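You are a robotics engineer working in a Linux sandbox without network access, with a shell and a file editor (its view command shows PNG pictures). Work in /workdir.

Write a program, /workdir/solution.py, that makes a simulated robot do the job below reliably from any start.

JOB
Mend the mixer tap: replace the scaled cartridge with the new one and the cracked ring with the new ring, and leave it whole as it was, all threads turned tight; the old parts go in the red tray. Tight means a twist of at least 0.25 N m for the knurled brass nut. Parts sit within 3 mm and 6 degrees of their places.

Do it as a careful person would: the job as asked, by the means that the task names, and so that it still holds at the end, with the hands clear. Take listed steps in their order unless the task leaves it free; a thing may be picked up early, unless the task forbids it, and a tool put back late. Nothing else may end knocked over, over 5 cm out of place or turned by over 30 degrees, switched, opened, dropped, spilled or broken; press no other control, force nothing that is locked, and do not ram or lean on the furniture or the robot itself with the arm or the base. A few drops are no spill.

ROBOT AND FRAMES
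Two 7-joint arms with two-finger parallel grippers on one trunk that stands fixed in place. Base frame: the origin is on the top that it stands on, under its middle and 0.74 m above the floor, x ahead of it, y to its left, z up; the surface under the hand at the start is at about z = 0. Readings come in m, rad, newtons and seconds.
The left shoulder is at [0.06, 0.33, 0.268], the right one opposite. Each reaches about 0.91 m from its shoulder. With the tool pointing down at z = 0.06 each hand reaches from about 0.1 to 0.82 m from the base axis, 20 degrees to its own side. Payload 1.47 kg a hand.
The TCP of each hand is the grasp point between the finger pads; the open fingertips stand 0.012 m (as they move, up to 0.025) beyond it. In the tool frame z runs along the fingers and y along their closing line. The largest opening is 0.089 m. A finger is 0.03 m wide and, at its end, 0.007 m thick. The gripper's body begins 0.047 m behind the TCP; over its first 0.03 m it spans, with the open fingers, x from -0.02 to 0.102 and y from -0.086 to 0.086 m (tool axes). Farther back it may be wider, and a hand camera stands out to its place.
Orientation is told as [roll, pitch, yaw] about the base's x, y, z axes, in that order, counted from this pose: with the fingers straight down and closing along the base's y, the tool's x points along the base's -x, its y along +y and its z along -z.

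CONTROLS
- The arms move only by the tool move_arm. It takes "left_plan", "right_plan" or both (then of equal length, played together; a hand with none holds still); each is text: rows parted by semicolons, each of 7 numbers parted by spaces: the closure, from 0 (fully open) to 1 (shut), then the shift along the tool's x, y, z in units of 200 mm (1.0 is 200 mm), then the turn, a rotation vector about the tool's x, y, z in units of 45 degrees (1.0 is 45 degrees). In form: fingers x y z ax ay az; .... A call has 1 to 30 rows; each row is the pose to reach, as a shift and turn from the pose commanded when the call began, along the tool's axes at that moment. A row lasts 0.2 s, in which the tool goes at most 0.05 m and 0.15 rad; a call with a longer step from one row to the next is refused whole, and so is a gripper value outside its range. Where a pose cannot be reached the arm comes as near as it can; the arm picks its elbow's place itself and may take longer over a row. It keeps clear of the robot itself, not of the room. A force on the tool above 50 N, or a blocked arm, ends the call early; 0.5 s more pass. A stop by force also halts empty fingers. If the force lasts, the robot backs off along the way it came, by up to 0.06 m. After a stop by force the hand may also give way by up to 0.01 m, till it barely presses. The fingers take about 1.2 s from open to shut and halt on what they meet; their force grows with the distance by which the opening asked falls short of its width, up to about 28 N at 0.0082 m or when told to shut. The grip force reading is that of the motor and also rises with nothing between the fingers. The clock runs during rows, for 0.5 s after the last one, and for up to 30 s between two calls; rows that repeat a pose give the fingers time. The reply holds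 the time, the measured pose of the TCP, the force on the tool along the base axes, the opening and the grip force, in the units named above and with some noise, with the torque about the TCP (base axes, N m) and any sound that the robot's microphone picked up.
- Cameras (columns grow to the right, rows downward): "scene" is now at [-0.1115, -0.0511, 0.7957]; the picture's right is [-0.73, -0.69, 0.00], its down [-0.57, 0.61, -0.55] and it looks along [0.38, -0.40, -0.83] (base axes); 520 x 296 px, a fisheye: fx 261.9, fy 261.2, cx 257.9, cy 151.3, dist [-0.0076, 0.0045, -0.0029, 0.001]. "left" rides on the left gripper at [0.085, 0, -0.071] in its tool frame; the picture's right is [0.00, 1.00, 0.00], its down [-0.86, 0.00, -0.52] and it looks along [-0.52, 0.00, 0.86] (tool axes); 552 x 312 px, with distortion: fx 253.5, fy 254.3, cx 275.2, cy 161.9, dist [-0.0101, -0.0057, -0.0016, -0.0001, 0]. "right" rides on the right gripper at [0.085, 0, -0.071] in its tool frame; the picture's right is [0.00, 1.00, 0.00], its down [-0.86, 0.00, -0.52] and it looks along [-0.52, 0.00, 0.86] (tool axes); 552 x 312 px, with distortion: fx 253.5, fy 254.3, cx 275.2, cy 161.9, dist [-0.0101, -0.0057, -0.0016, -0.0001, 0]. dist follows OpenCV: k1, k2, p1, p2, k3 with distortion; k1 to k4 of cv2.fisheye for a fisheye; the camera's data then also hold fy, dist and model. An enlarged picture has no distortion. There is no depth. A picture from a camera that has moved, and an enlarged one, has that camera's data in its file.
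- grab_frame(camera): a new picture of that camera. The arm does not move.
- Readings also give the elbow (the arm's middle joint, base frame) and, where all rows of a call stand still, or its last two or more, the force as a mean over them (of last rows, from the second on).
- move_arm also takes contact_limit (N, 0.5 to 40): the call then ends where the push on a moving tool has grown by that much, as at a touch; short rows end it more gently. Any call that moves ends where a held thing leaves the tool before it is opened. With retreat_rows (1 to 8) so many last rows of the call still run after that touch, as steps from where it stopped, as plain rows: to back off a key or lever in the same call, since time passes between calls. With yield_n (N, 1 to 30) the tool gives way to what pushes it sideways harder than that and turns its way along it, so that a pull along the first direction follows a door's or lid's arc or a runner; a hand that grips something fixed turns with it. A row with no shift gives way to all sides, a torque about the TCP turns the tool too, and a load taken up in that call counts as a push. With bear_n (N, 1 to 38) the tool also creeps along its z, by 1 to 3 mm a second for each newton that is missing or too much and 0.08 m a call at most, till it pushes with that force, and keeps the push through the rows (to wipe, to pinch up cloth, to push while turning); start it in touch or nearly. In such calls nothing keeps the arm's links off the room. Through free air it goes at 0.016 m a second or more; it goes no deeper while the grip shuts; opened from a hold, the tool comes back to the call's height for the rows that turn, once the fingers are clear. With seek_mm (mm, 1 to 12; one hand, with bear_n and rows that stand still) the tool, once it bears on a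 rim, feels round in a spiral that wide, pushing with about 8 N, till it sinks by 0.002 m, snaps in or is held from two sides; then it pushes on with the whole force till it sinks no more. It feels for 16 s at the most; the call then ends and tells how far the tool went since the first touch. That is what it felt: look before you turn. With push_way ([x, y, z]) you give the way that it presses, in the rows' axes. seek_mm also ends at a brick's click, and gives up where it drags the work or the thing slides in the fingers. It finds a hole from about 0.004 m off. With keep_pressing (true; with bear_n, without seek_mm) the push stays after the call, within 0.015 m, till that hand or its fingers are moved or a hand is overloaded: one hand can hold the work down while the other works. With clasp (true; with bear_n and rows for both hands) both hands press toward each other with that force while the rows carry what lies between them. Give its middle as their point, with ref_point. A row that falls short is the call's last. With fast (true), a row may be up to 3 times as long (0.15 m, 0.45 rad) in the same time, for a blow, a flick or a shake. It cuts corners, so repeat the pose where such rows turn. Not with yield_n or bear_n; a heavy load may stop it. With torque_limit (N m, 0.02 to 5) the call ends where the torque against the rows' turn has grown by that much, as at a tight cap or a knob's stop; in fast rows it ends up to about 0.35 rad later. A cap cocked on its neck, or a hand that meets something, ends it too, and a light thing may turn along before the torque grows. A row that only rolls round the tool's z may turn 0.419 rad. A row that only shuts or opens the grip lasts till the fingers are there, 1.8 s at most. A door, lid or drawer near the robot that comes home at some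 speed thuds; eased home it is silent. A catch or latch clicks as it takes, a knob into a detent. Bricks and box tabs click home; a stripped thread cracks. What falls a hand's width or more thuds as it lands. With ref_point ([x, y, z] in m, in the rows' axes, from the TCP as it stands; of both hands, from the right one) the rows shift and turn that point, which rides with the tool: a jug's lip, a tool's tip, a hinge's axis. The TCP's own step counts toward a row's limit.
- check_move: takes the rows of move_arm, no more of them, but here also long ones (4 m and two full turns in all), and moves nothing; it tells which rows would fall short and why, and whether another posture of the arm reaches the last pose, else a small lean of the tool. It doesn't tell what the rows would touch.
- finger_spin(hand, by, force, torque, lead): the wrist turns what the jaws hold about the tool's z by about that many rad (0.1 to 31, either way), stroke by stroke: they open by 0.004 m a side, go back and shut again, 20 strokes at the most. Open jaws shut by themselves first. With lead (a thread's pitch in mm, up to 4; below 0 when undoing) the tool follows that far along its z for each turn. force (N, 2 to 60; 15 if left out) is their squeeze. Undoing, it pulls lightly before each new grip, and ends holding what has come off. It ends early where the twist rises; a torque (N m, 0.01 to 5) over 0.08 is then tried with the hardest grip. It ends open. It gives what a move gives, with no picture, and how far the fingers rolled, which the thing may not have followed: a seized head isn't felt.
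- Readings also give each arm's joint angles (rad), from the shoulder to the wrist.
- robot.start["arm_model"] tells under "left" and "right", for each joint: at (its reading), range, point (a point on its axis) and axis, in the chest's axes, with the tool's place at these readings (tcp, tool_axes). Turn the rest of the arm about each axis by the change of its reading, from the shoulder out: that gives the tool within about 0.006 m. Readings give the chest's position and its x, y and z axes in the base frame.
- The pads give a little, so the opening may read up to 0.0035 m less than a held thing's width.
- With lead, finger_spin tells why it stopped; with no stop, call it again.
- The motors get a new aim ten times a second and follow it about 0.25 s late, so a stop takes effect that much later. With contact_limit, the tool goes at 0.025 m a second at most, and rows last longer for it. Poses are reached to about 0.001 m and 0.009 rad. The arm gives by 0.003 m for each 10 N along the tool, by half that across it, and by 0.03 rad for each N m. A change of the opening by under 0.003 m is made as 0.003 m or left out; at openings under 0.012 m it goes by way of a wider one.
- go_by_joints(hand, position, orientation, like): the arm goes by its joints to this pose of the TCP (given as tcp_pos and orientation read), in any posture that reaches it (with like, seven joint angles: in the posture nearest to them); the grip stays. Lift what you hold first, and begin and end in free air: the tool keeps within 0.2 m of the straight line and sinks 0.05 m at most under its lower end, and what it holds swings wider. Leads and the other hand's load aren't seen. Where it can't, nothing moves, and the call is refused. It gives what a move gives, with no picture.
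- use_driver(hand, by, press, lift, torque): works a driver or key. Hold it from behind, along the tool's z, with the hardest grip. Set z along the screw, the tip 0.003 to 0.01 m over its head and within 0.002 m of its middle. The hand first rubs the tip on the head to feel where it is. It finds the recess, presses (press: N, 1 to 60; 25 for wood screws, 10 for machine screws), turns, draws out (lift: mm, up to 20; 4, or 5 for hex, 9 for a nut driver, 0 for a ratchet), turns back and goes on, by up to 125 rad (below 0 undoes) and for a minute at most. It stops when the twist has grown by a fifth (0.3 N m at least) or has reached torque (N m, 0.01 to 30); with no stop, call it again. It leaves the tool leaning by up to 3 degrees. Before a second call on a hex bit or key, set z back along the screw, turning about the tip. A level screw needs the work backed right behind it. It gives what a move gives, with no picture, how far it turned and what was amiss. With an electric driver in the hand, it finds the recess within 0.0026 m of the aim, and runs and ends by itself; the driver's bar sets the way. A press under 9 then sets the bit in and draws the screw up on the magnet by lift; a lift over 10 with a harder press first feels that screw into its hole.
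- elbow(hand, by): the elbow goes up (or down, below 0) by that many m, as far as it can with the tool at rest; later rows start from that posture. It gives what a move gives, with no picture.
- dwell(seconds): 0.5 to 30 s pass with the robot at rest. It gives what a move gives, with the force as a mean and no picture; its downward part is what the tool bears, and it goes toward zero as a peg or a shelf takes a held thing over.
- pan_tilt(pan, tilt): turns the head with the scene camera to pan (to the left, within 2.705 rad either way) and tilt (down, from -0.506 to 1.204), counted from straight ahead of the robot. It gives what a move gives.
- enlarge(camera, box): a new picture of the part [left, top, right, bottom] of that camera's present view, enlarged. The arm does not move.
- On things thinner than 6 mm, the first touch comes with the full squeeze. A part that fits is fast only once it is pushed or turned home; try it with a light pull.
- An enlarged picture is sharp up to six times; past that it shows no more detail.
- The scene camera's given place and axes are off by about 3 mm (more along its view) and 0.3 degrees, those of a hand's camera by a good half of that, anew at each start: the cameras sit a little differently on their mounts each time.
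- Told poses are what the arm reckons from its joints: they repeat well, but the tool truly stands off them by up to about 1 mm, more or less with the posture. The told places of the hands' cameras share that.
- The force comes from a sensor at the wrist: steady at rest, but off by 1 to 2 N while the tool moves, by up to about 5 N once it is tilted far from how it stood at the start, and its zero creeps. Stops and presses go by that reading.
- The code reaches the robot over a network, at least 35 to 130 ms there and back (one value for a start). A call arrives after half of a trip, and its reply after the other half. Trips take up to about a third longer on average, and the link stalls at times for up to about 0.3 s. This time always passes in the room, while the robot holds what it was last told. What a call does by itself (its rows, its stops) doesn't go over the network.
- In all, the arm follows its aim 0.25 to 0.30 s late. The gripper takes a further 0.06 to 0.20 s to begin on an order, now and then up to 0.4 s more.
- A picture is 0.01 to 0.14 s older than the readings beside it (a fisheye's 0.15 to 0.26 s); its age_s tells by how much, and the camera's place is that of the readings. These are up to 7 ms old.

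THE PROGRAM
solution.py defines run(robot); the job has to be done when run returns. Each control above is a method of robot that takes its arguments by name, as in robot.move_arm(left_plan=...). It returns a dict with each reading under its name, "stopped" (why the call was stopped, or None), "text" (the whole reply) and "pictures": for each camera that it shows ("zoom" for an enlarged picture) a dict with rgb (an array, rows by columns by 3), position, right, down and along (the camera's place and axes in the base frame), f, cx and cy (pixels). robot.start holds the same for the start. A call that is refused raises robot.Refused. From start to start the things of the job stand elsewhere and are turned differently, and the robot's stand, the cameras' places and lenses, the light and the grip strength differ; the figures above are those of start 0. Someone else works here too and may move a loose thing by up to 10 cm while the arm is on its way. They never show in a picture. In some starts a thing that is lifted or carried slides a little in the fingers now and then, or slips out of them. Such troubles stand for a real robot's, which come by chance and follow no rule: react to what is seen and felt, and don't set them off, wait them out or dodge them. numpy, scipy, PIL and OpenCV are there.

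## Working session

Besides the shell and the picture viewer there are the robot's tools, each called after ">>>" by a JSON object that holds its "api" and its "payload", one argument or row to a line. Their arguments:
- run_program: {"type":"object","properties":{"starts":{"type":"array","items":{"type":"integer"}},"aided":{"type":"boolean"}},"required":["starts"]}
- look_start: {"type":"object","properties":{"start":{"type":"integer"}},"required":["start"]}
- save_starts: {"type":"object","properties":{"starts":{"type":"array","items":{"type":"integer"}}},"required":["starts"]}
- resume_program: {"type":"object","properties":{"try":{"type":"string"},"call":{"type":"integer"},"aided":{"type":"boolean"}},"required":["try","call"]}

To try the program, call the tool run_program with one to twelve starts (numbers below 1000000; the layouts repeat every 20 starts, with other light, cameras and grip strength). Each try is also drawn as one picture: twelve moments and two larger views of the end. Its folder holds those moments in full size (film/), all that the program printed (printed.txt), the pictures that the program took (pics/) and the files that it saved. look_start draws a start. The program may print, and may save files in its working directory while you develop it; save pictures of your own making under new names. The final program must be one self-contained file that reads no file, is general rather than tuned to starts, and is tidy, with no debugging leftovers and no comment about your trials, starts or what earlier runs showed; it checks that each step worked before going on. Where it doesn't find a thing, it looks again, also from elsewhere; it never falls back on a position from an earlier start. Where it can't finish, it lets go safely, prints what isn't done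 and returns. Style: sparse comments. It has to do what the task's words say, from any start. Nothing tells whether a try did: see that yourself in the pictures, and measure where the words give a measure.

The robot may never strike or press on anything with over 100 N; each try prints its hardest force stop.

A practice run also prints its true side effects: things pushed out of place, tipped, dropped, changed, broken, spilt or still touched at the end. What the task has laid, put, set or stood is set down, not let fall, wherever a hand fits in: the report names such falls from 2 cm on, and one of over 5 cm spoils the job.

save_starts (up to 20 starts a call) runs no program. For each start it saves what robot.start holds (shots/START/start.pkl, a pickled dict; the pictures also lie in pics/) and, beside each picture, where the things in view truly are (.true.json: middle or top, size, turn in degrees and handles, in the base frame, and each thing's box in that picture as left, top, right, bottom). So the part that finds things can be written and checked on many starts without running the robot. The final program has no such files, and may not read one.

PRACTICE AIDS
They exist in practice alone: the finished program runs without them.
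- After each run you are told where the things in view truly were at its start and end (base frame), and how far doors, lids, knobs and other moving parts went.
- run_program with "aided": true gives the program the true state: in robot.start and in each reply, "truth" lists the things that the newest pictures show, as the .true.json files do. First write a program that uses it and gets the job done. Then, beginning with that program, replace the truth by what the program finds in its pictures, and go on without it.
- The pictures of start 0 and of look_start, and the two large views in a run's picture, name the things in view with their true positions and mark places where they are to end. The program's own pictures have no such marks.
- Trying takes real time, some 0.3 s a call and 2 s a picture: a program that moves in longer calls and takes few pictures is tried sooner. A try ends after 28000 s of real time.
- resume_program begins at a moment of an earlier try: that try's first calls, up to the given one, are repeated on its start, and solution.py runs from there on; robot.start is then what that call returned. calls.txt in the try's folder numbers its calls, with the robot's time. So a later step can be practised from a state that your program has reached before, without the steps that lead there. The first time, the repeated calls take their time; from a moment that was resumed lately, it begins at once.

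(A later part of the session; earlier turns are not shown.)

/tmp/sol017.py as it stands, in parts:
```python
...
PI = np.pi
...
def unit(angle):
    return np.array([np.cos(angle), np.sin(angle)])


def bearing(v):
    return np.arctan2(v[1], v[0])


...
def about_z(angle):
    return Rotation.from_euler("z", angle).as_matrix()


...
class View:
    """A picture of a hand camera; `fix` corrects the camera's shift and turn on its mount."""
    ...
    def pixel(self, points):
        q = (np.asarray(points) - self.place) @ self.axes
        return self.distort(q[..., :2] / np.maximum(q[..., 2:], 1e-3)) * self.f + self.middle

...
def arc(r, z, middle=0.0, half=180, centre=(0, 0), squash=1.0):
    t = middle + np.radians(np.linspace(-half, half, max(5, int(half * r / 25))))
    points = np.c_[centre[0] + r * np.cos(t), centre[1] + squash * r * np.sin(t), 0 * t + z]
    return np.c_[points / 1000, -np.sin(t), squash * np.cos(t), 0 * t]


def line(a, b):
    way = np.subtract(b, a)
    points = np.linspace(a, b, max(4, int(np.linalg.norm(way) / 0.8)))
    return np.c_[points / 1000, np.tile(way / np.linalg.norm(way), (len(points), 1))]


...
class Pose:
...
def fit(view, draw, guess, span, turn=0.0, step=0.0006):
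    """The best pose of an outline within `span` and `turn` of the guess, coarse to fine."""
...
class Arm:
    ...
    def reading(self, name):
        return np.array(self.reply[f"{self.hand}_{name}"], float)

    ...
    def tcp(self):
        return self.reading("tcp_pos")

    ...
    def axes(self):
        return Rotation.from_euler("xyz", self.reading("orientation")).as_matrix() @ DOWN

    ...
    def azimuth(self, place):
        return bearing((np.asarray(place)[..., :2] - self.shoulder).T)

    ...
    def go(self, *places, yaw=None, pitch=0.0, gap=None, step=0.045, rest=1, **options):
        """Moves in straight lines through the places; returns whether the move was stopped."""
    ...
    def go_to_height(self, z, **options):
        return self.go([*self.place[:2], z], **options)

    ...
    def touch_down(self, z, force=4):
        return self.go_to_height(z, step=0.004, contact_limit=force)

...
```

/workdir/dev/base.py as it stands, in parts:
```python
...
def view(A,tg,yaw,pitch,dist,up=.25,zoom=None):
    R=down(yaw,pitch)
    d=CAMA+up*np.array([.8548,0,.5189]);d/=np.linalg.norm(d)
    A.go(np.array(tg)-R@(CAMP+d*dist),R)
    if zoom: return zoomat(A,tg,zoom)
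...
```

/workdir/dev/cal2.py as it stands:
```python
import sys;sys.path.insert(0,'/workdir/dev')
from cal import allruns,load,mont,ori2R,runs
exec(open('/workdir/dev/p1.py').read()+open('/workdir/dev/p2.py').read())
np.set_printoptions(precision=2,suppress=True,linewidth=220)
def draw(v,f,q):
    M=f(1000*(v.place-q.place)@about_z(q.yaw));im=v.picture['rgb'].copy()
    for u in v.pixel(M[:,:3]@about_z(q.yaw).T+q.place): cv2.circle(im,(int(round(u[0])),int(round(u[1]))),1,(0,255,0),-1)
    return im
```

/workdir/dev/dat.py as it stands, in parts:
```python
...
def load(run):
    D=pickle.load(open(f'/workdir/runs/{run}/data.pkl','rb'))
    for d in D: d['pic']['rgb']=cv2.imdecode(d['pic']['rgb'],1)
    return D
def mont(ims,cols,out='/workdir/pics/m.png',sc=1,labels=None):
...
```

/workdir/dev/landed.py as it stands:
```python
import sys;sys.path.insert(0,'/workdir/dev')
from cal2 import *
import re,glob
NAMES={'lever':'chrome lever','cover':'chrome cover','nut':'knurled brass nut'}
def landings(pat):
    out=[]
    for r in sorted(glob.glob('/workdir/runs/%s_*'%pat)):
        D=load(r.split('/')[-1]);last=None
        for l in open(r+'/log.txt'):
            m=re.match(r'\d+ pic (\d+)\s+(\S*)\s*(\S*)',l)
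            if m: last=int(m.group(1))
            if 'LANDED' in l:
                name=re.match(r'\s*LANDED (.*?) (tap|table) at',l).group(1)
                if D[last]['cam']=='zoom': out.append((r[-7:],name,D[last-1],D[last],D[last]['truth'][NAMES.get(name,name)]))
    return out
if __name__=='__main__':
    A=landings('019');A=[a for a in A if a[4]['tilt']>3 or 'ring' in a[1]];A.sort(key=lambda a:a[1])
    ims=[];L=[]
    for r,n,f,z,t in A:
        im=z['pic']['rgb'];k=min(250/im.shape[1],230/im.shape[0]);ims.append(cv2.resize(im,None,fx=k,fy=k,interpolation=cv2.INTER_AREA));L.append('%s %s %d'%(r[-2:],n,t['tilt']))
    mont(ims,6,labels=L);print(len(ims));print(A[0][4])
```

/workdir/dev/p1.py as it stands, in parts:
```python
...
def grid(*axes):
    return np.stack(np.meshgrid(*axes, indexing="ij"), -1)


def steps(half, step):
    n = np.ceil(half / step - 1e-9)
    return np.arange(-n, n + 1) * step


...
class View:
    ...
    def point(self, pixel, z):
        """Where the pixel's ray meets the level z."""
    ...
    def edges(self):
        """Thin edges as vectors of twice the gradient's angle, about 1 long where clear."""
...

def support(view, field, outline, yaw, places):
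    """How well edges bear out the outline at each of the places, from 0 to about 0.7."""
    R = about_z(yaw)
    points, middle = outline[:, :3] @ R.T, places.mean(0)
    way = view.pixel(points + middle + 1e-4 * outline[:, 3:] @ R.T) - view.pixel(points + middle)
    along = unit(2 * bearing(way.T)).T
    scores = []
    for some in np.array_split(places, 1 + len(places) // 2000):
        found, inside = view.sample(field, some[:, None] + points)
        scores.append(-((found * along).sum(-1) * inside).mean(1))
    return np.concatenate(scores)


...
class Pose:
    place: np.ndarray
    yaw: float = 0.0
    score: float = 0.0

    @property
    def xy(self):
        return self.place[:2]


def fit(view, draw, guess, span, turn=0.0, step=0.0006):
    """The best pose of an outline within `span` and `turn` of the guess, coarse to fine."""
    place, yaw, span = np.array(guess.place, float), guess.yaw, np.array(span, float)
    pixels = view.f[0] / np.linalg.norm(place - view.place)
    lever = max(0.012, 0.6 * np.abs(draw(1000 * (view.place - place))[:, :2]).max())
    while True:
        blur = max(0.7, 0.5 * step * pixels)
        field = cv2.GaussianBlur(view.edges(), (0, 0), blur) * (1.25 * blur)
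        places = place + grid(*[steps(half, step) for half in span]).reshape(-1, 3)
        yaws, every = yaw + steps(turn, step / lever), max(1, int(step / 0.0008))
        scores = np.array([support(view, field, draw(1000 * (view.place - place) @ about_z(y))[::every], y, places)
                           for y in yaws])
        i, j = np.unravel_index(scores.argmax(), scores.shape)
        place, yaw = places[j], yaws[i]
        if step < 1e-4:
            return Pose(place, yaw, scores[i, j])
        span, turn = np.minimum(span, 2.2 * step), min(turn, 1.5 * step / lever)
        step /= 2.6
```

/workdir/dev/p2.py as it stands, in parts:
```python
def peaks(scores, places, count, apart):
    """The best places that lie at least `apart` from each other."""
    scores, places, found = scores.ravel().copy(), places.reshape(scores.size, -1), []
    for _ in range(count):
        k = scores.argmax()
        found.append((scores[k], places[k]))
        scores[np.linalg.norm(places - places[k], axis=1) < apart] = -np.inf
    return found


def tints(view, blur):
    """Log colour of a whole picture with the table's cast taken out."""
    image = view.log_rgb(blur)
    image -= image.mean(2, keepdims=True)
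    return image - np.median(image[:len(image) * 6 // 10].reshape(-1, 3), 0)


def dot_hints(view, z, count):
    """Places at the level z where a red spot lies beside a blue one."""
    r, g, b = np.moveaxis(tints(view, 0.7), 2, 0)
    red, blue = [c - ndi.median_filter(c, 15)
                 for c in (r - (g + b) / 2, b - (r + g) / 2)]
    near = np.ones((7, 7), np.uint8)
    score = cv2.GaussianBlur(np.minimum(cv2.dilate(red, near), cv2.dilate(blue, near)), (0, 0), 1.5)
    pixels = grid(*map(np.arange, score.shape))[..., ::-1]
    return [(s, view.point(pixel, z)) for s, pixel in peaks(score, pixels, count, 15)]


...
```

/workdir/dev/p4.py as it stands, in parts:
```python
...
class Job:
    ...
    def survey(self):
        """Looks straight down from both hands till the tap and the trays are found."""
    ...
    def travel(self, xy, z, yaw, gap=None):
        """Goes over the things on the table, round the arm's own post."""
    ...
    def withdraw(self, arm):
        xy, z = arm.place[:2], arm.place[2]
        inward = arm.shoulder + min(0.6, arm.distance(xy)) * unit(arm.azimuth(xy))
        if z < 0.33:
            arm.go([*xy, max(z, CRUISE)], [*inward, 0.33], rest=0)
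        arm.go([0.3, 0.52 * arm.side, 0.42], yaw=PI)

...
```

View /workdir/pics/m.png

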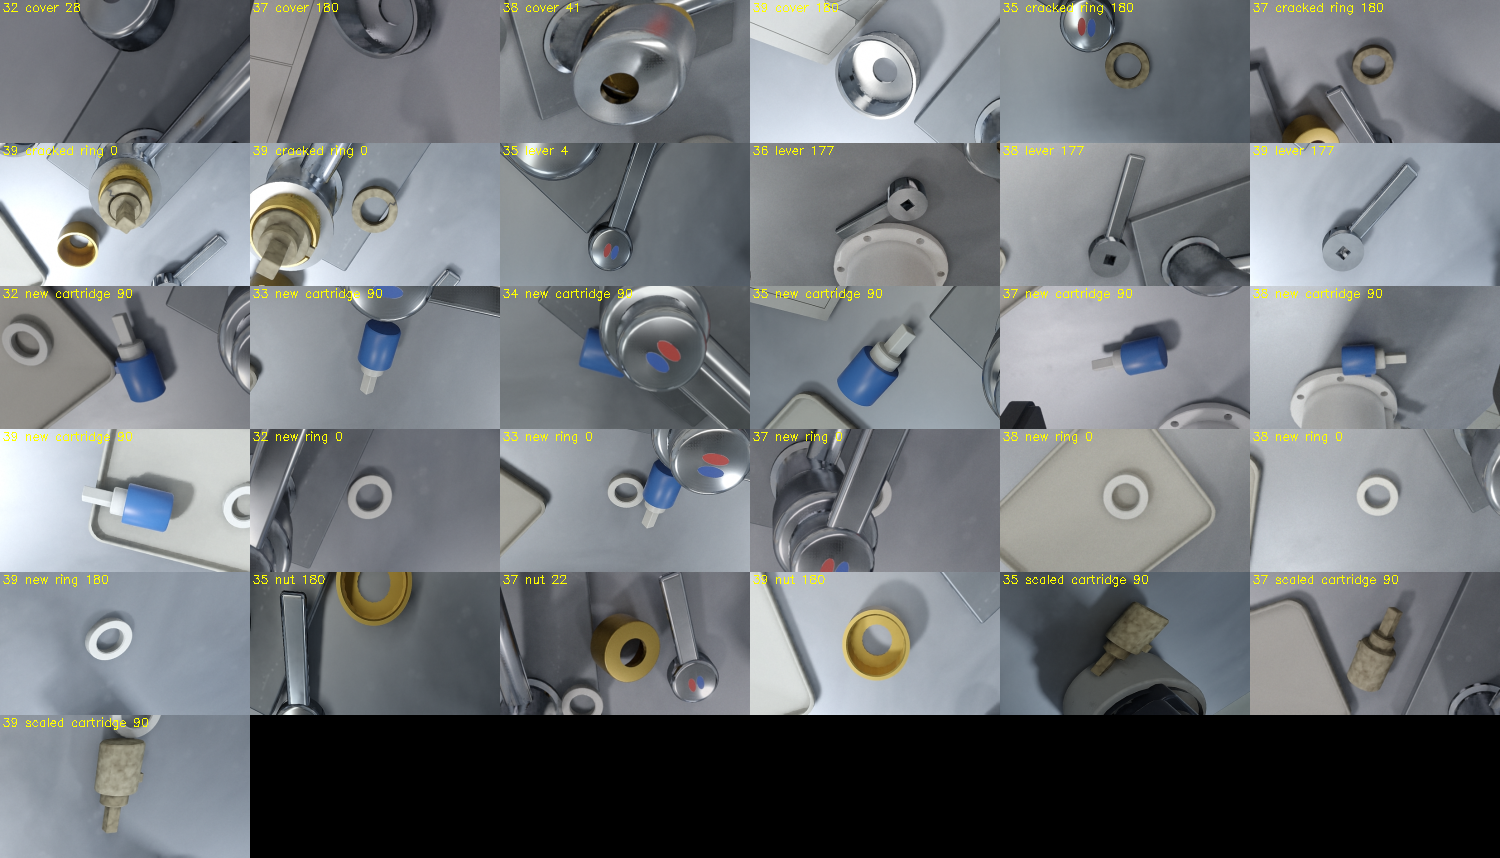

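```bash
cd /workdir && grep -l "RAISE Slipped\|left the tool" runs/01[3-7]*/log.txt; for r in 016_start10; do grep -n "RAISE Slipped" -B5 -A3 runs/$r/log.txt | cut -c1-260; done; for r in runs/013* runs/014* runs/015*; do grep -H "left the tool" $r/log.txt | cut -c1-250; done; grep -h "RAISE" runs/01[345]*/log.txt | cut -c1-150 | sort | uniq -c | sort -rn | head
```

```text
runs/015_start1/log.txt
runs/015_start13/log.txt
runs/015_start4/log.txt
runs/016_start1/log.txt
runs/016_start10/log.txt
runs/016_start13/log.txt
runs/016_start17/log.txt
runs/016_start4/log.txt
runs/017_start20/log.txt
runs/017_start21/log.txt
runs/017_start22/log.txt
runs/017_start23/log.txt
runs/017_start24/log.txt
runs/017_start25/log.txt
runs/017_start27/log.txt
runs/017_start28/log.txt
runs/017_start30/log.txt
runs/017_start31/log.txt
137-      TRUTH knurled brass nut [0.365, -0.281, 0.12] -149.0 0 [0.107, 0.133]
138-96 244.0 put_aside/pick/pull_off:nut r   [0.3651, -0.281, 0.1437] [-0.007, 0.014, 0.611] F [0.2, 0.5, -1.0] M [-0.07, 0.03, 0.01] g 0.0458 28
139-      TRUTH knurled brass nut [0.365, -0.281, 0.122] -149.0 0 [0.109, 0.135]
140-97 245.2 put_aside/park/set_down:nut/travel r   [0.3659, -0.2807, 0.2012] [-0.01, 0.012, 0.608] F [0.4, 0.3, 0.0] M [-0.05, 0.05, 0.0] g 0.0311 1 stopped in row 2 (right hand): the held thing left the tool; the commanded pose is now the measured one
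141-      TRUTH knurled brass nut [0.366, -0.281, 0.117] -148.0 0 [0.104, 0.13]
142:      RAISE Slipped it slipped out of the fingers put_aside/park/set_down:nut/travel
143-98 247.1  r   [0.366, -0.2806, 0.2011] [-0.01, 0.014, 0.607] F [0.3, 0.4, -0.1] M [-0.06, 0.04, 0.01] g 0.0679 0
144-99 251.8 put_aside/pick/recover/feel_for:nut/travel r   [0.365, -0.281, 0.2008] [-0.004, 0.003, -2.068] F [0.1, 0.4, -0.1] M [-0.05, 0.02, 0.01] g 0.0679 0
145-100 256.5 put_aside/pick/recover/feel_for:nut/travel r   [0.3647, -0.2817, 0.2008] [-0.003, 0.002, 1.541] F [0.2, 0.6, 0.0] M [-0.1, 0.02, 0.01] g 0.0679 0
runs/015_start1/log.txt:231 404.2 offer/bring:nut/sight_tap/travel l   [0.2458, 0.4155, 0.2354] [-0.007, 0.002, -2.355] F [0.0, -0.8, 0.7] M [0.11, 0.0, -0.01] g 0.0272 1 heard: thud stopped in row 16 (left hand): the held thing left the tool; the co
runs/015_start13/log.txt:61 83.6 park/set_down:lever/travel l   [0.3857, 0.0514, 0.2351] [-0.002, 0.0, -2.452] F [-0.1, -0.1, -0.1] M [0.02, -0.02, -0.01] g 0.0051 1 stopped in row 2 (left hand): the held thing left the tool; the commanded pose is no
runs/015_start4/log.txt:106 247.9 park/set_down:nut/travel r   [0.1746, -0.6627, 0.2357] [0.004, -0.005, 2.85] F [0.0, 0.2, 0.6] M [-0.04, -0.02, 0.0] g 0.0212 2 heard: thud stopped in row 16 (right hand): the held thing left the tool; the commanded 
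```

```bash
cd /workdir && cat > dev/t4.py <<'E'
def tweak(job,S):
    def work():
        job.survey();arm=job.arm=job.arms[0];job.withdraw(job.arms[1])
        print(S.start['arm_model']['left']['range'] if 'range' in S.start['arm_model']['left'] else str(S.start['arm_model']['left'])[:900])
        xy=np.array([0.33,0.42])
        for rel in (PI/2,PI,-PI/2+0.3):
            yaw=arm.azimuth(xy)+rel
            job.travel(xy,0.2,yaw,0.045)
            for p in (-50,-40,-30,-20,0,30,50,65,75,85) if rel==PI/2 else (-30,70,85):
                try:
                    arm.go([*xy,0.11],yaw=yaw,pitch=np.radians(p))
                    hit=arm.touch_down(0.005,4)
                    print(round(rel,1),p,hit,arm.tcp[2],arm.reading('joint angles'),arm.reading('elbow')[2],arm.reply['t'])
                    arm.go_to_height(0.11)
                except Miss as e: print(rel,p,e,arm.reply['text'][-300:])
            arm.go([*xy,0.2],yaw=yaw)
    job.work=work
E
dev/mk dev/t4.py
```

```text
(no output)
```

>>> {"api": "run_program", "payload": {
  "starts": [20],
  "aided": true
}}

```text
start 20: the program ran to its end; ended at 165 s after 68 calls; force stops 0; side effects: none; picture: runs/020_start20/film.png
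truly, at the start (base frame, m): mixer tap body middle [0.233, -0.371, 0.054], turned -100.0 degrees; new cartridge middle [0.262, -0.045, 0.037], turned -109.0 degrees; new ring middle [0.241, -0.112, 0.008], turned -109.0 degrees; chrome cover middle [0.244, -0.31, 0.113], turned -100.0 degrees; chrome lever middle [0.237, -0.345, 0.147], turned -100.0 degrees; scrap tray top [0.298, -0.698, 0.004], turned -53.0 degrees; leaflet middle [0.468, -0.294, 0.133], turned -86.0 degrees; parts tray middle [0.252, -0.079, 0.006], turned -109.0 degrees
truly, at the end (base frame, m): mixer tap body middle [0.233, -0.371, 0.054], turned -100.0 degrees; new cartridge middle [0.262, -0.045, 0.037], turned -109.0 degrees; new ring middle [0.241, -0.112, 0.008], turned -109.0 degrees; chrome cover middle [0.244, -0.31, 0.113], turned -100.0 degrees; chrome lever middle [0.237, -0.345, 0.147], turned -100.0 degrees; scrap tray top [0.298, -0.698, 0.004], turned -53.0 degrees; red towel middle [0.347, 0.293, 0.015], its own corners [[0.38, 0.335, 0.001], [0.426, 0.393, 0.001], [0.362, 0.281, 0.046], [0.27, 0.168, 0.001]], 21% lying open; leaflet middle [0.468, -0.294, 0.133], turned -86.0 degrees
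[[-3.05433, 3.05433], [-2.02458, 2.05949], [-3.05433, 3.05433], [-0.05236, 3.15905], [-3.05433, 3.05433], [-1.65806, 3.10669], [-3.05433, 3.05433]]
1.6 -50 True 0.0403 [ 0.789  0.197 -0.599  2.625 -0.77   0.99  -0.429] 0.547 39.5
1.6 -40 True 0.028 [ 0.731  0.129 -0.642  2.688 -0.794  0.846 -0.483] 0.553 47.3
1.6 -30 True 0.0279 [ 0.674 -0.007 -0.723  2.759 -0.826  0.723 -0.571] 0.5611 55.0
1.6 -20 True 0.0272 [ 0.637 -0.103 -0.827  2.812 -0.798  0.609 -0.724] 0.5629 62.8
1.6 0 True 0.0234 [ 0.782 -0.274 -1.265  2.869 -0.658  0.44  -1.11 ] 0.5541 71.3
1.6 30 True 0.0278 [ 0.817 -0.805 -1.73   2.78  -0.623  0.623 -1.52 ] 0.4651 79.4
1.6 50 True 0.0265 [ 0.798 -1.091 -1.918  2.644 -0.497  0.812 -1.77 ] 0.3879 87.6
1.6 65 True 0.0237 [ 0.803 -1.276 -2.032  2.512 -0.407  0.963 -1.904] 0.3311 95.6
1.6 75 True 0.0206 [ 0.81  -1.401 -2.103  2.41  -0.347  1.075 -1.981] 0.2911 103.8
1.6 85 True 0.0473 [ 0.787 -1.484 -2.101  2.353 -0.257  1.201 -1.997] 0.267 110.6
3.1 -30 True 0.0279 [ 0.112  0.223 -0.428  2.443  0.103  1.021 -0.087] 0.543 126.4
54 Miss the left hand cannot reach [0.33 0.42 0.11]
3.141592653589793 70 the left hand cannot reach [0.33 0.42 0.11] nt angles: [0.056, -0.616, -0.445, 1.962, -0.257, 1.738, -0.36]
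right_elbow: [-0.0691, -0.3598, 0.535]
left joints allow a turn about the tool's z of: [3.84, -2.443]
chest position: [-0.0, 0.0001, 0.2678]
chest axes: [[1.0, 0.0, 0.0], [0.0, 1.0, 0.0], [0.0, 0.0, 1.0]]
head pan, tilt: [-0.361, 1.201]
55 Miss the left hand cannot reach [0.33 0.42 0.11]
3.141592653589793 85 the left hand cannot reach [0.33 0.42 0.11] nt angles: [0.056, -0.616, -0.445, 1.962, -0.257, 1.738, -0.36]
right_elbow: [-0.0691, -0.3598, 0.535]
left joints allow a turn about the tool's z of: [3.84, -2.443]
chest position: [-0.0, 0.0001, 0.2678]
chest axes: [[1.0, 0.0, 0.0], [0.0, 1.0, 0.0], [0.0, 0.0, 1.0]]
head pan, tilt: [-0.361, 1.201]
-1.3 -30 True 0.0279 [ 0.635 -0.258 -1.264  2.892  0.719  0.424  0.901] 0.5551 144.1
-1.3 70 True 0.0319 [-0.014  0.585  0.239  2.232 -0.756  1.546  3.   ] 0.484 153.9
-1.3 85 True 0.0573 [ 0.075  0.735  0.206  2.091 -0.754  1.815  3.021] 0.4508 160.4
finished
real 187 sim 164.9 calls 68
```

```bash
cd /workdir && cat > dev/lat.py <<'E'
import sys;sys.path.insert(0,'/workdir/dev')
from landed import *
def lathe(profile, eye):
    profile, near = np.array(profile, float), bearing(eye)
    (r, z), (dr, dz) = profile[:-1].T, np.diff(profile, axis=0).T
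    seen = np.arccos(np.clip((r * dz + dr * (eye[2] - z)) / (dz * np.hypot(*eye[:2]) + 1e-9), -1, 1))
    halves = np.degrees(np.maximum(np.r_[0, seen], np.r_[seen, 0]))
    rows = [arc(*corner, near, half) for corner, half in zip(profile, halves) if corner[0] and half]
    for a, b, half in zip(profile, profile[1:], seen):
        ways = [unit(near + half), unit(near - half)] if 0 < half < PI else []
        rows += [line([*a[0] * way, a[1]], [*b[0] * way, b[1]]) for way in ways]
    return np.vstack(rows)
PROF=dict(ring=[(11,0),(17,0),(17,8),(11,8)],nut=[(20,0),(23,0),(23,26),(11,26)],cover=[(25,0),(27,0),(27,25),(17,36),(9,36)],
 cartridge=[(0,0),(15,0),(15,34),(10,34),(10,44),(5.3,44),(5.3,66),(0,66)],lever=[(5.5,0),(19,0),(19,22),(0,24)])
def tipped(kind,tilt):
    P=np.array(PROF[kind],float);r,h=P.max(0);R=Rotation.from_euler('y',tilt).as_matrix()
    shift=np.array([0,0,r*abs(np.sin(tilt))+h/2*abs(np.cos(tilt))])-R[:,2]*h/2
    def outline(eye):
        rows=lathe(P,(eye-shift)@R)
        if kind=='lever':
            z=(24,28) if tilt<1 else (18,22)
            c=[[18,-8,z[0]],[89,-8,z[1]],[89,8,z[1]],[18,8,z[0]]]
            rows=np.vstack([rows]+[line(a,b) for a,b in zip(c,c[1:])])
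        return np.c_[rows[:,:3]@R.T+shift/1000,rows[:,3:]@R.T]
    return outline
if __name__=='__main__':
    A=landings('019');ims=[];L=[]
    for r,n,f,z,t in A:
        kind=n.split()[-1]
        if (r[-2:],kind) not in [('39','cover'),('39','nut'),('39','lever'),('38','lever'),('35','cartridge'),('37','cartridge'),('35','cover'),('35','lever'),('36','cover')]: continue
        tilt=round(t['tilt']/90)*PI/2;v=View(z['pic'],z['fix']);d=tipped(kind,tilt)
        q=fit(v,d,Pose(np.r_[t['centre'][:2],max(0,t['foot_top_z'][0])]),(0.04,0.04,0) if kind=='lever' else (.008,.008,0),PI if kind in('lever','cartridge') else 0,step=0.002)
        im=v.picture['rgb'].copy();M=d(1000*(v.place-q.place)@about_z(q.yaw));U=v.pixel(M[:,:3]@about_z(q.yaw).T+q.place)
        a=np.maximum(U.min(0)-25,0).astype(int);b=(U.max(0)+25).astype(int);im=im[a[1]:b[1],a[0]:b[0]];k=370/max(im.shape[:2]);im=cv2.resize(im,None,fx=k,fy=k,interpolation=cv2.INTER_CUBIC)
        for u in ((U-a+.5)*k-.5)[::2]: cv2.circle(im,(int(round(u[0])),int(round(u[1]))),1,(255,0,0),-1)
        ims.append(im);L.append('%s %s %d s%.2f'%(r[-2:],n,t['tilt'],q.score))
    mont(ims[:12],4,labels=L)
E
time python3 dev/lat.py
```

```text
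real	0m28.059s
user	0m27.476s
sys	0m1.876s
```

View /workdir/pics/m.png

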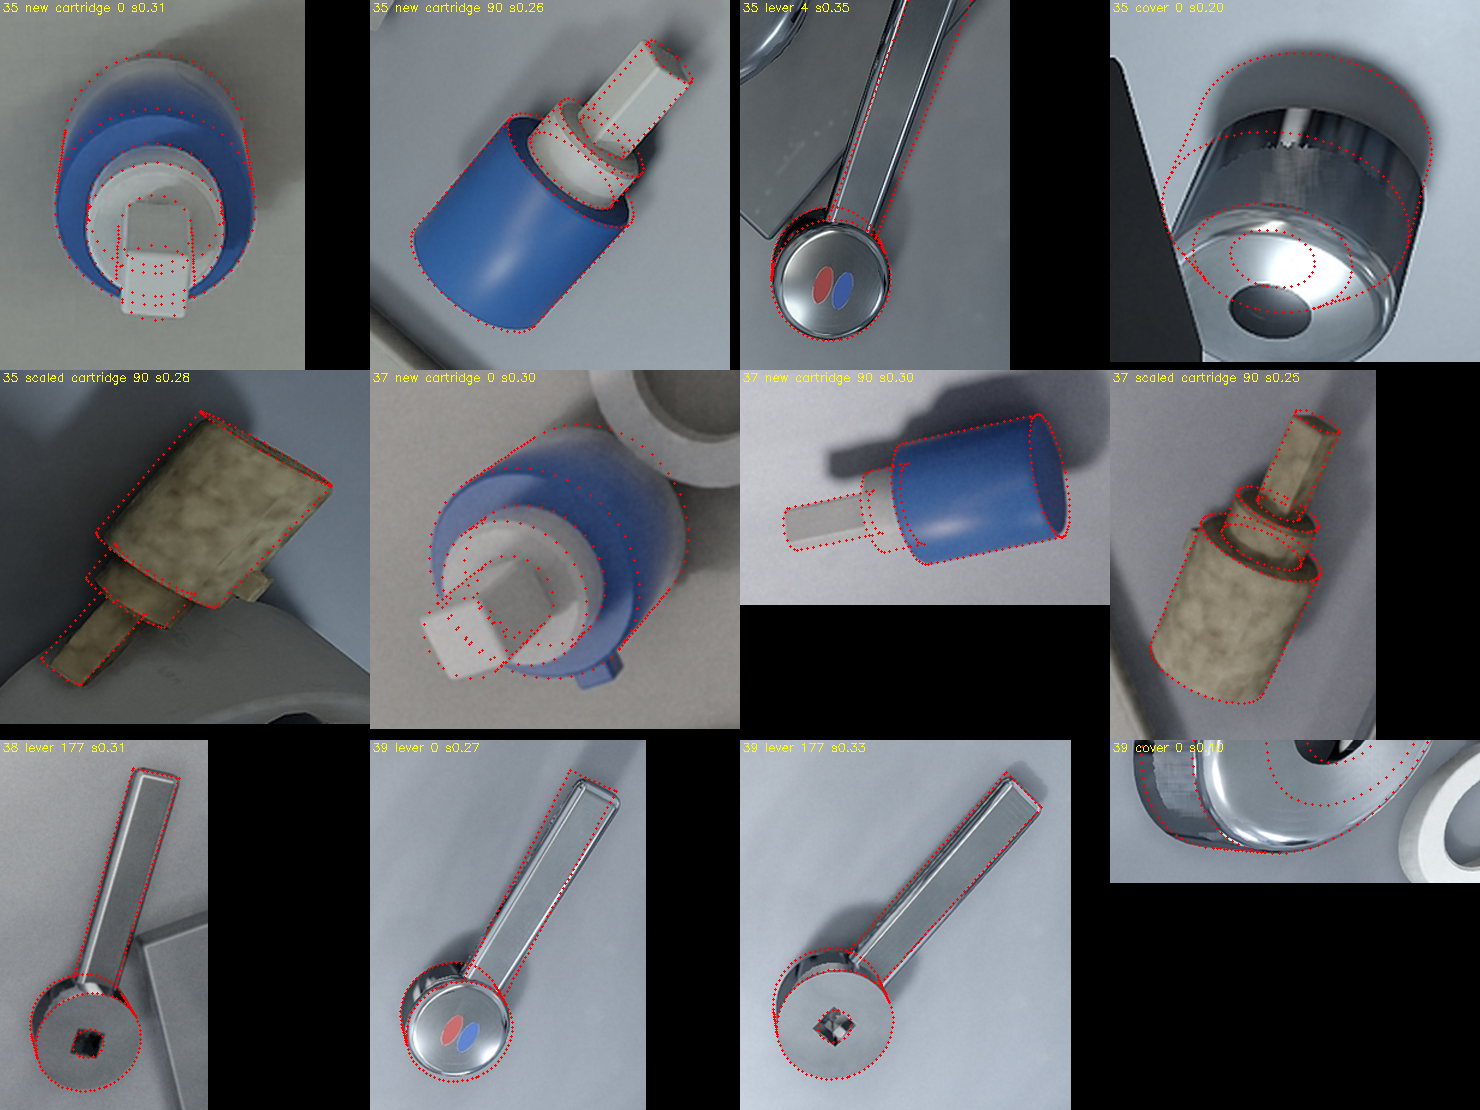

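```bash
cd /workdir && cat > /tmp/b.py <<'E'
import sys;sys.path.insert(0,'/workdir/dev')
from lat import *
import lat
PROF['cover']=[(25,0),(27,0),(27,29),(23,33.5),(9,36)]
ims=[];L=[]
def show(v,d,q,lab):
    im=v.picture['rgb'].copy();M=d(1000*(v.place-q.place)@about_z(q.yaw));U=v.pixel(M[:,:3]@about_z(q.yaw).T+q.place)
    a=np.maximum(U.min(0)-25,0).astype(int);b=(U.max(0)+25).astype(int);im=im[a[1]:b[1],a[0]:b[0]];k=330/max(im.shape[:2]);im=cv2.resize(im,None,fx=k,fy=k,interpolation=cv2.INTER_CUBIC)
    for u in ((U-a+.5)*k-.5)[::3]: cv2.circle(im,(int(round(u[0])),int(round(u[1]))),1,(255,0,0),-1)
    ims.append(im);L.append(lab+' s%.2f'%q.score)
for r in ['017_start21','017_start24']:
    for d in load(r):
        if d['tag'] in('fit_on/pick/measure:cover','fit_on/pick/measure:nut','fit_on/pick/reach_round:cover') and d.get('fits'):
            kind=d['tag'].split(':')[1];v=View(d['pic'],d['fix']);dr=tipped(kind,0)
            show(v,dr,fit(v,dr,Pose(d['fits'][0][1]),(0,0,0),step=1e-5),kind)
for r,n,f,z,t in landings('019'):
    if n in('cover','nut') and t['tilt']==180:
        v=View(z['pic'],z['fix']);dr=tipped(n,PI);show(v,dr,fit(v,dr,Pose(np.r_[t['centre'][:2],0]),(.002,.002,0)),n)
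mont(ims[:12],4,labels=L)
E
python3 /tmp/b.py
```

```text
(no output)
```

View /workdir/pics/m.png

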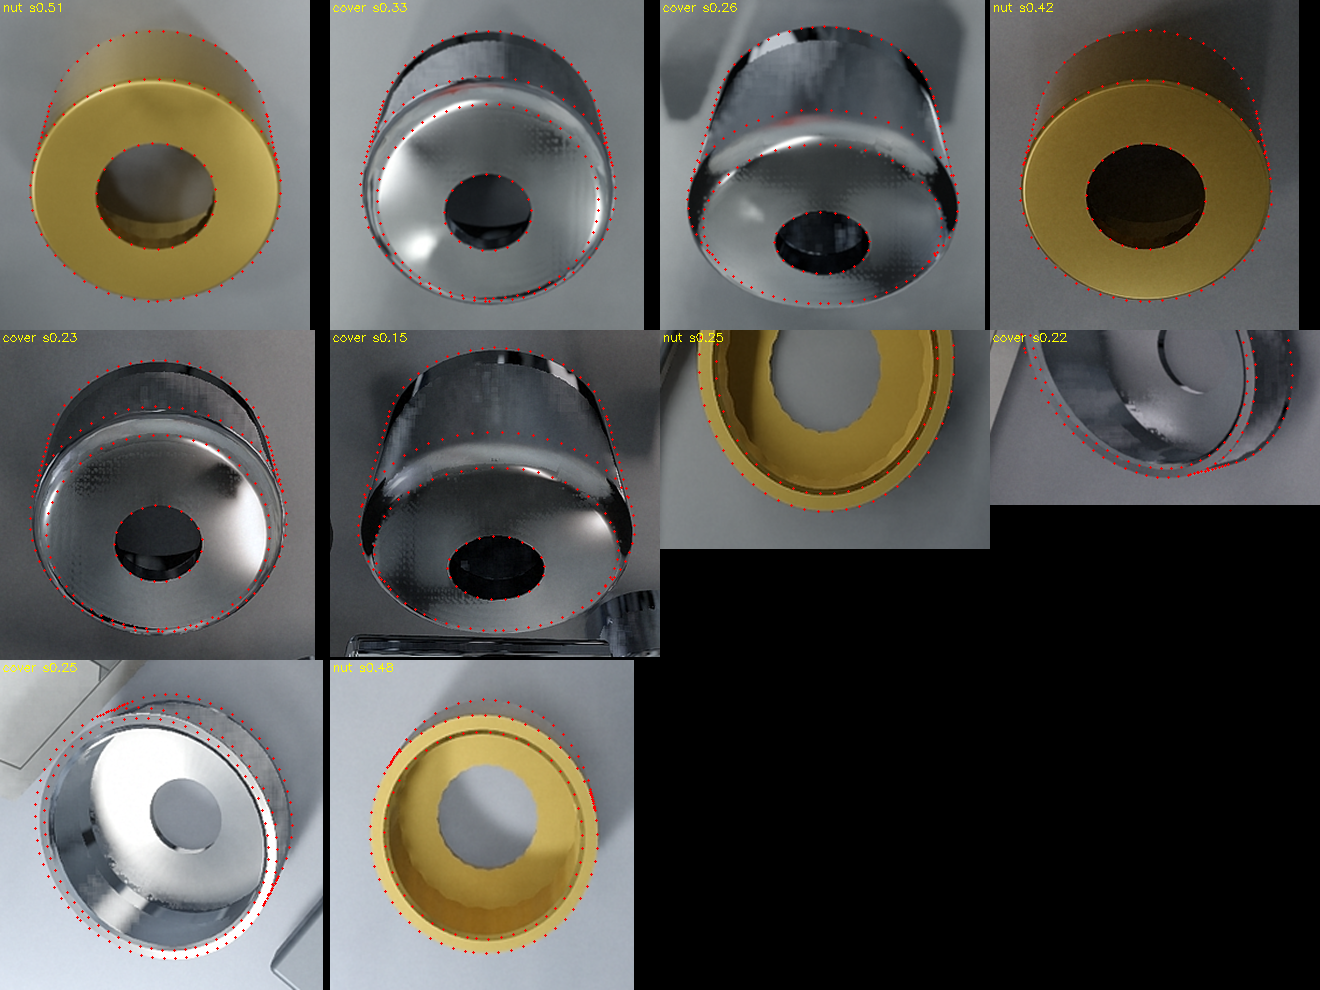

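```bash
cd /workdir && python3 - <<'E'
def sub(f,a,b,n=1):
    s=open(f).read();assert s.count(a)>=1,(f,a);open(f,'w').write(s.replace(a,b) if n==0 else s.replace(a,b,n))
sub('dev/p1.py','''def support(view''','''def lathe(profile, eye):
    """Edges and flanks of a turned shape, given as (r, z) from its foot round to its top."""
    (r, z), (dr, dz) = profile[:-1].T, np.diff(profile, axis=0).T
    seen = np.arccos(np.clip((r * dz + dr * (eye[2] - z)) / (dz * np.hypot(*eye[:2]) + 1e-9), -1, 1))
    halves = np.degrees(np.maximum(np.r_[0, seen], np.r_[seen, PI]))
    rows = [arc(*corner, bearing(eye), half) for corner, half in zip(profile, halves) if corner[0] and half]
    for a, b, half in zip(profile, profile[1:], seen):
        ways = [unit(bearing(eye) + side * half) for side in (-1, 1) if 0 < half < PI]
        rows += [line([*a[0] * way, a[1]], [*b[0] * way, b[1]]) for way in ways]
    return np.vstack(rows)


def resting(profile, tilt, handle=False):
    """The outline of a turned shape whose top has tipped toward x, from the floor under its middle."""
    profile, R = np.array(profile, float), Rotation.from_euler("y", tilt).as_matrix()
    r, half = profile.max(0) * [1, 0.5]
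    shift = [0, 0, r * abs(np.sin(tilt)) + half * abs(np.cos(tilt))] - half * R[:, 2]
    corners = np.array([[18, -8, 24], [89, -8, 28], [89, 8, 28], [18, 8, 24]]) - [0, 0, 6 * tilt / PI]
    bar = [line(a, b) for a, b in zip(corners, corners[1:]) if handle]

    def outline(eye):
        rows = np.vstack([lathe(profile, (eye - shift) @ R), *bar])
        return np.c_[rows[:, :3] @ R.T + shift / 1000, rows[:, 3:] @ R.T]
    return outline


def support(view''')
sub('dev/p1.py','''    score: float = 0.0

    @property
    def xy''','''    score: float = 0.0
    tilt: float = 0.0

    @property
    def xy''')
sub('dev/p1.py','return Pose(place, yaw, scores[i, j])','return Pose(place, yaw, scores[i, j], guess.tilt)')
sub('dev/p2.py','''def tints(''','''def scan(view, profile, tilt, places):
    """The two likeliest poses of a turned shape among the places, in a whole picture."""
    field = cv2.GaussianBlur(view.edges(), (0, 0), 0.9)
    draw, yaws = resting(profile, tilt), np.arange(16 if tilt == PI / 2 else 1) * PI / 8
    tiles = np.unique(places[:, :2] // 0.08, axis=0, return_inverse=True)[1].ravel()
    scores = np.zeros((len(yaws), len(places)))
    for tile in (tiles == k for k in range(tiles.max() + 1)):
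        eye = 1000 * (view.place - places[tile].mean(0))
        scores[:, tile] = [support(view, field, draw(eye @ about_z(yaw))[::3], yaw, places[tile]) for yaw in yaws]
    return [Pose(places[k], yaws[scores[:, k].argmax()], scores[:, k].max(), tilt)
            for k in peaks(scores.max(0), places, 2, 0.025)]


def tints(''')
sub('dev/p2.py','''    """The best places that lie at least `apart` from each other."""''','''    """The numbers of the best places that lie at least `apart` from each other."""''')
sub('dev/p2.py','found.append((scores[k], places[k]))','found.append(k)')
sub('dev/p2.py','''    pixels = grid(*map(np.arange, score.shape))[..., ::-1]
    return [(s, view.point(pixel, z)) for s, pixel in peaks(score, pixels, count, 15)]''','''    pixels = grid(*map(np.arange, score.shape))[..., ::-1].reshape(-1, 2)
    return [view.point(pixels[k], z) for k in peaks(score, pixels, count, 15) if score.flat[k] > 0.1]''')
E
cat > /tmp/c.py <<'E'
import sys,time;sys.path.insert(0,'/workdir/dev')
from landed import *
PROF=dict(ring=[(11,0),(17,0),(17,8),(11,8)],nut=[(20,0),(23,0),(23,26),(11,26)],cover=[(23.5,0),(27,0),(26.3,31),(9,36)],
 cartridge=[(0,0),(15,0),(15,34),(10,34),(10,44),(5.3,44),(5.3,66),(0,66)],lever=[(5.5,0),(19,0),(19,22),(0,24)])
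T=dict(ring=[0],nut=[0,PI/2,PI],cover=[0,PI/2,PI],cartridge=[0,PI/2],lever=[0,PI])
A=landings('019');A.sort(key=lambda a:a[1]);A=A[int(sys.argv[1])::2]
for r,n,f,z,t in A:
    kind=n.split()[-1];v=View(f['pic'],f['fix']);t0=time.time()
    c=np.array(t['centre'][:2]);zf=min([0,.004,.016],key=lambda a:abs(a-t['foot_top_z'][0]))
    if zf==0 and t['foot_top_z'][0]>.05: continue
    aim=v.place[:2]+0.145*unit(bearing(v.axes[:,2]))
    places=aim+grid(steps(.17,.002),steps(.17,.002)).reshape(-1,2);places=np.c_[places,0*places[:,0]+zf]
    inreg=np.abs(c-aim).max()<.17
    o=[]
    for tilt in T[kind]:
        P=scan(v,PROF[kind],tilt,places)
        s=' '.join('%.2f@%d'%(p.score,1e3*np.linalg.norm(p.xy-c)) for p in P)
        near=[p for p in P if np.linalg.norm(p.xy-c)<.05]
        if near:
            q=fit(View(z['pic'],z['fix']),resting(PROF[kind],tilt,kind=='lever'),near[0],(.005,.005,0),PI if kind=='lever' else .25*(tilt==PI/2),step=.0015);s+=' => %.2f'%q.score
        o.append('[%d: %s]'%(np.degrees(tilt),s))
    print(r[-2:],n,t['tilt'],'' if inreg else 'OUT',*o,'%.0fs'%(time.time()-t0),flush=True)
E
(python3 /tmp/c.py 0 > /tmp/c0 &  python3 /tmp/c.py 1 > /tmp/c1; wait); cat /tmp/c0 /tmp/c1 | sort -k2,3 -s
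```

```text
32 cover 0  [0: 0.35@1 0.15@50 => 0.40] [90: 0.27@140 0.24@125] [180: 0.25@2 0.19@244 => 0.24] 9s
35 cover 0 OUT [0: 0.18@382 0.18@323] [90: 0.28@316 0.25@384] [180: 0.17@382 0.16@361] 8s
39 cover 0 OUT [0: 0.20@363 0.15@274] [90: 0.30@436 0.27@412] [180: 0.17@361 0.15@141] 8s
39 cover 180  [0: 0.25@146 0.24@2 => 0.25] [90: 0.29@294 0.29@287] [180: 0.28@0 0.22@135 => 0.29] 8s
37 cover 180 OUT [0: 0.23@316 0.22@167] [90: 0.27@325 0.27@164] [180: 0.23@163 0.22@308] 9s
32 cover 28  [0: 0.28@161 0.23@145] [90: 0.26@86 0.23@368] [180: 0.24@147 0.21@143] 9s
38 cover 41  [0: 0.20@213 0.16@13 => 0.10] [90: 0.24@231 0.21@211] [180: 0.20@204 0.14@156] 8s
37 cracked ring 180  [0: 0.36@159 0.33@0 => 0.43] 0s
39 cracked ring 0  [0: 0.38@141 0.30@0 => 0.41] 0s
35 cracked ring 180  [0: 0.39@1 0.20@34 => 0.44] 0s
39 cracked ring 0  [0: 0.39@190 0.29@74] 0s
32 lever 0  [0: 0.29@46 0.22@33 => 0.18] [180: 0.26@45 0.20@125 => 0.17] 2s
33 lever 0  [0: 0.35@37 0.31@117 => 0.31] [180: 0.33@37 0.31@117 => 0.31] 2s
37 lever 0  [0: 0.34@36 0.28@255 => 0.33] [180: 0.30@36 0.24@238 => 0.28] 2s
39 lever 0  [0: 0.25@274 0.20@36 => 0.27] [180: 0.24@272 0.18@300] 1s
32 lever 0  [0: 0.23@207 0.23@150] [180: 0.20@207 0.19@153] 1s
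33 lever 0  [0: 0.29@35 0.29@148 => 0.29] [180: 0.29@105 0.27@37 => 0.27] 2s
33 lever 0  [0: 0.28@143 0.26@53] [180: 0.24@143 0.24@53] 1s
36 lever 177  [0: 0.26@36 0.23@140 => 0.27] [180: 0.29@36 0.24@172 => 0.28] 2s
38 lever 177  [0: 0.25@36 0.23@103 => 0.27] [180: 0.26@36 0.19@103 => 0.31] 2s
39 lever 177  [0: 0.31@36 0.25@270 => 0.31] [180: 0.31@36 0.23@266 => 0.33] 2s
35 lever 4  [0: 0.23@34 0.20@266 => 0.35] [180: 0.22@34 0.20@264 => 0.27] 2s
32 new cartridge 90  [0: 0.20@72 0.18@18 => 0.11] [90: 0.19@103 0.18@179] 8s
34 new cartridge 0  [0: 0.32@0 0.26@58 => 0.29] [90: 0.27@197 0.26@172] 8s
35 new cartridge 0  [0: 0.30@1 0.25@64 => 0.31] [90: 0.24@191 0.23@217] 8s
36 new cartridge 0  [0: 0.12@232 0.12@35 => 0.07] [90: 0.18@233 0.17@225] 8s
37 new cartridge 90  [0: 0.19@150 0.17@189] [90: 0.21@3 0.21@117 => 0.30] 8s
39 new cartridge 90  [0: 0.23@85 0.13@227] [90: 0.18@0 0.18@207 => 0.39] 8s
33 new cartridge 90  [0: 0.18@162 0.14@20 => 0.13] [90: 0.22@191 0.21@215] 8s
34 new cartridge 90  [0: 0.14@78 0.13@127] [90: 0.20@136 0.19@104] 8s
35 new cartridge 90  [0: 0.19@88 0.16@14 => 0.11] [90: 0.18@269 0.18@124] 8s
37 new cartridge 0  [0: 0.29@40 0.24@1 => 0.20] [90: 0.21@31 0.19@70 => 0.20] 8s
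38 new cartridge 90  [0: 0.17@198 0.17@236] [90: 0.22@2 0.21@222 => 0.35] 8s
33 new ring 0  [0: 0.41@1 0.17@94 => 0.40] 0s
38 new ring 0  [0: 0.47@1 0.16@103 => 0.47] 0s
39 new ring 180  [0: 0.47@2 0.22@252 => 0.44] 0s
32 new ring 0  [0: 0.47@0 0.28@153 => 0.49] 0s
37 new ring 0  [0: 0.24@151 0.23@74] 0s
38 new ring 0  [0: 0.44@0 0.30@188 => 0.48] 0s
35 nut 0  [0: 0.50@1 0.23@210 => 0.49] [90: 0.24@8 0.24@169 => 0.15] [180: 0.39@1 0.19@211 => 0.32] 8s
37 nut 0  [0: 0.20@134 0.19@45 => 0.14] [90: 0.32@56 0.30@70] [180: 0.21@129 0.20@26 => 0.16] 7s
35 nut 180  [0: 0.27@1 0.17@229 => 0.26] [90: 0.30@146 0.29@51] [180: 0.27@2 0.17@102 => 0.28] 7s
39 nut 180  [0: 0.42@4 0.19@180 => 0.46] [90: 0.33@310 0.29@169] [180: 0.42@1 0.18@180 => 0.48] 7s
37 nut 22  [0: 0.30@4 0.23@170 => 0.19] [90: 0.32@63 0.32@111] [180: 0.28@4 0.26@69 => 0.14] 7s
35 scaled cartridge 90 OUT [0: 0.21@176 0.18@259] [90: 0.23@74 0.21@164] 7s
37 scaled cartridge 90  [0: 0.17@139 0.17@18 => 0.11] [90: 0.27@173 0.23@177] 7s
36 scaled cartridge 0 OUT [0: 0.18@318 0.16@383] [90: 0.20@398 0.19@464] 7s
39 scaled cartridge 90  [0: 0.18@54 0.18@176] [90: 0.21@130 0.19@89] 8s
```

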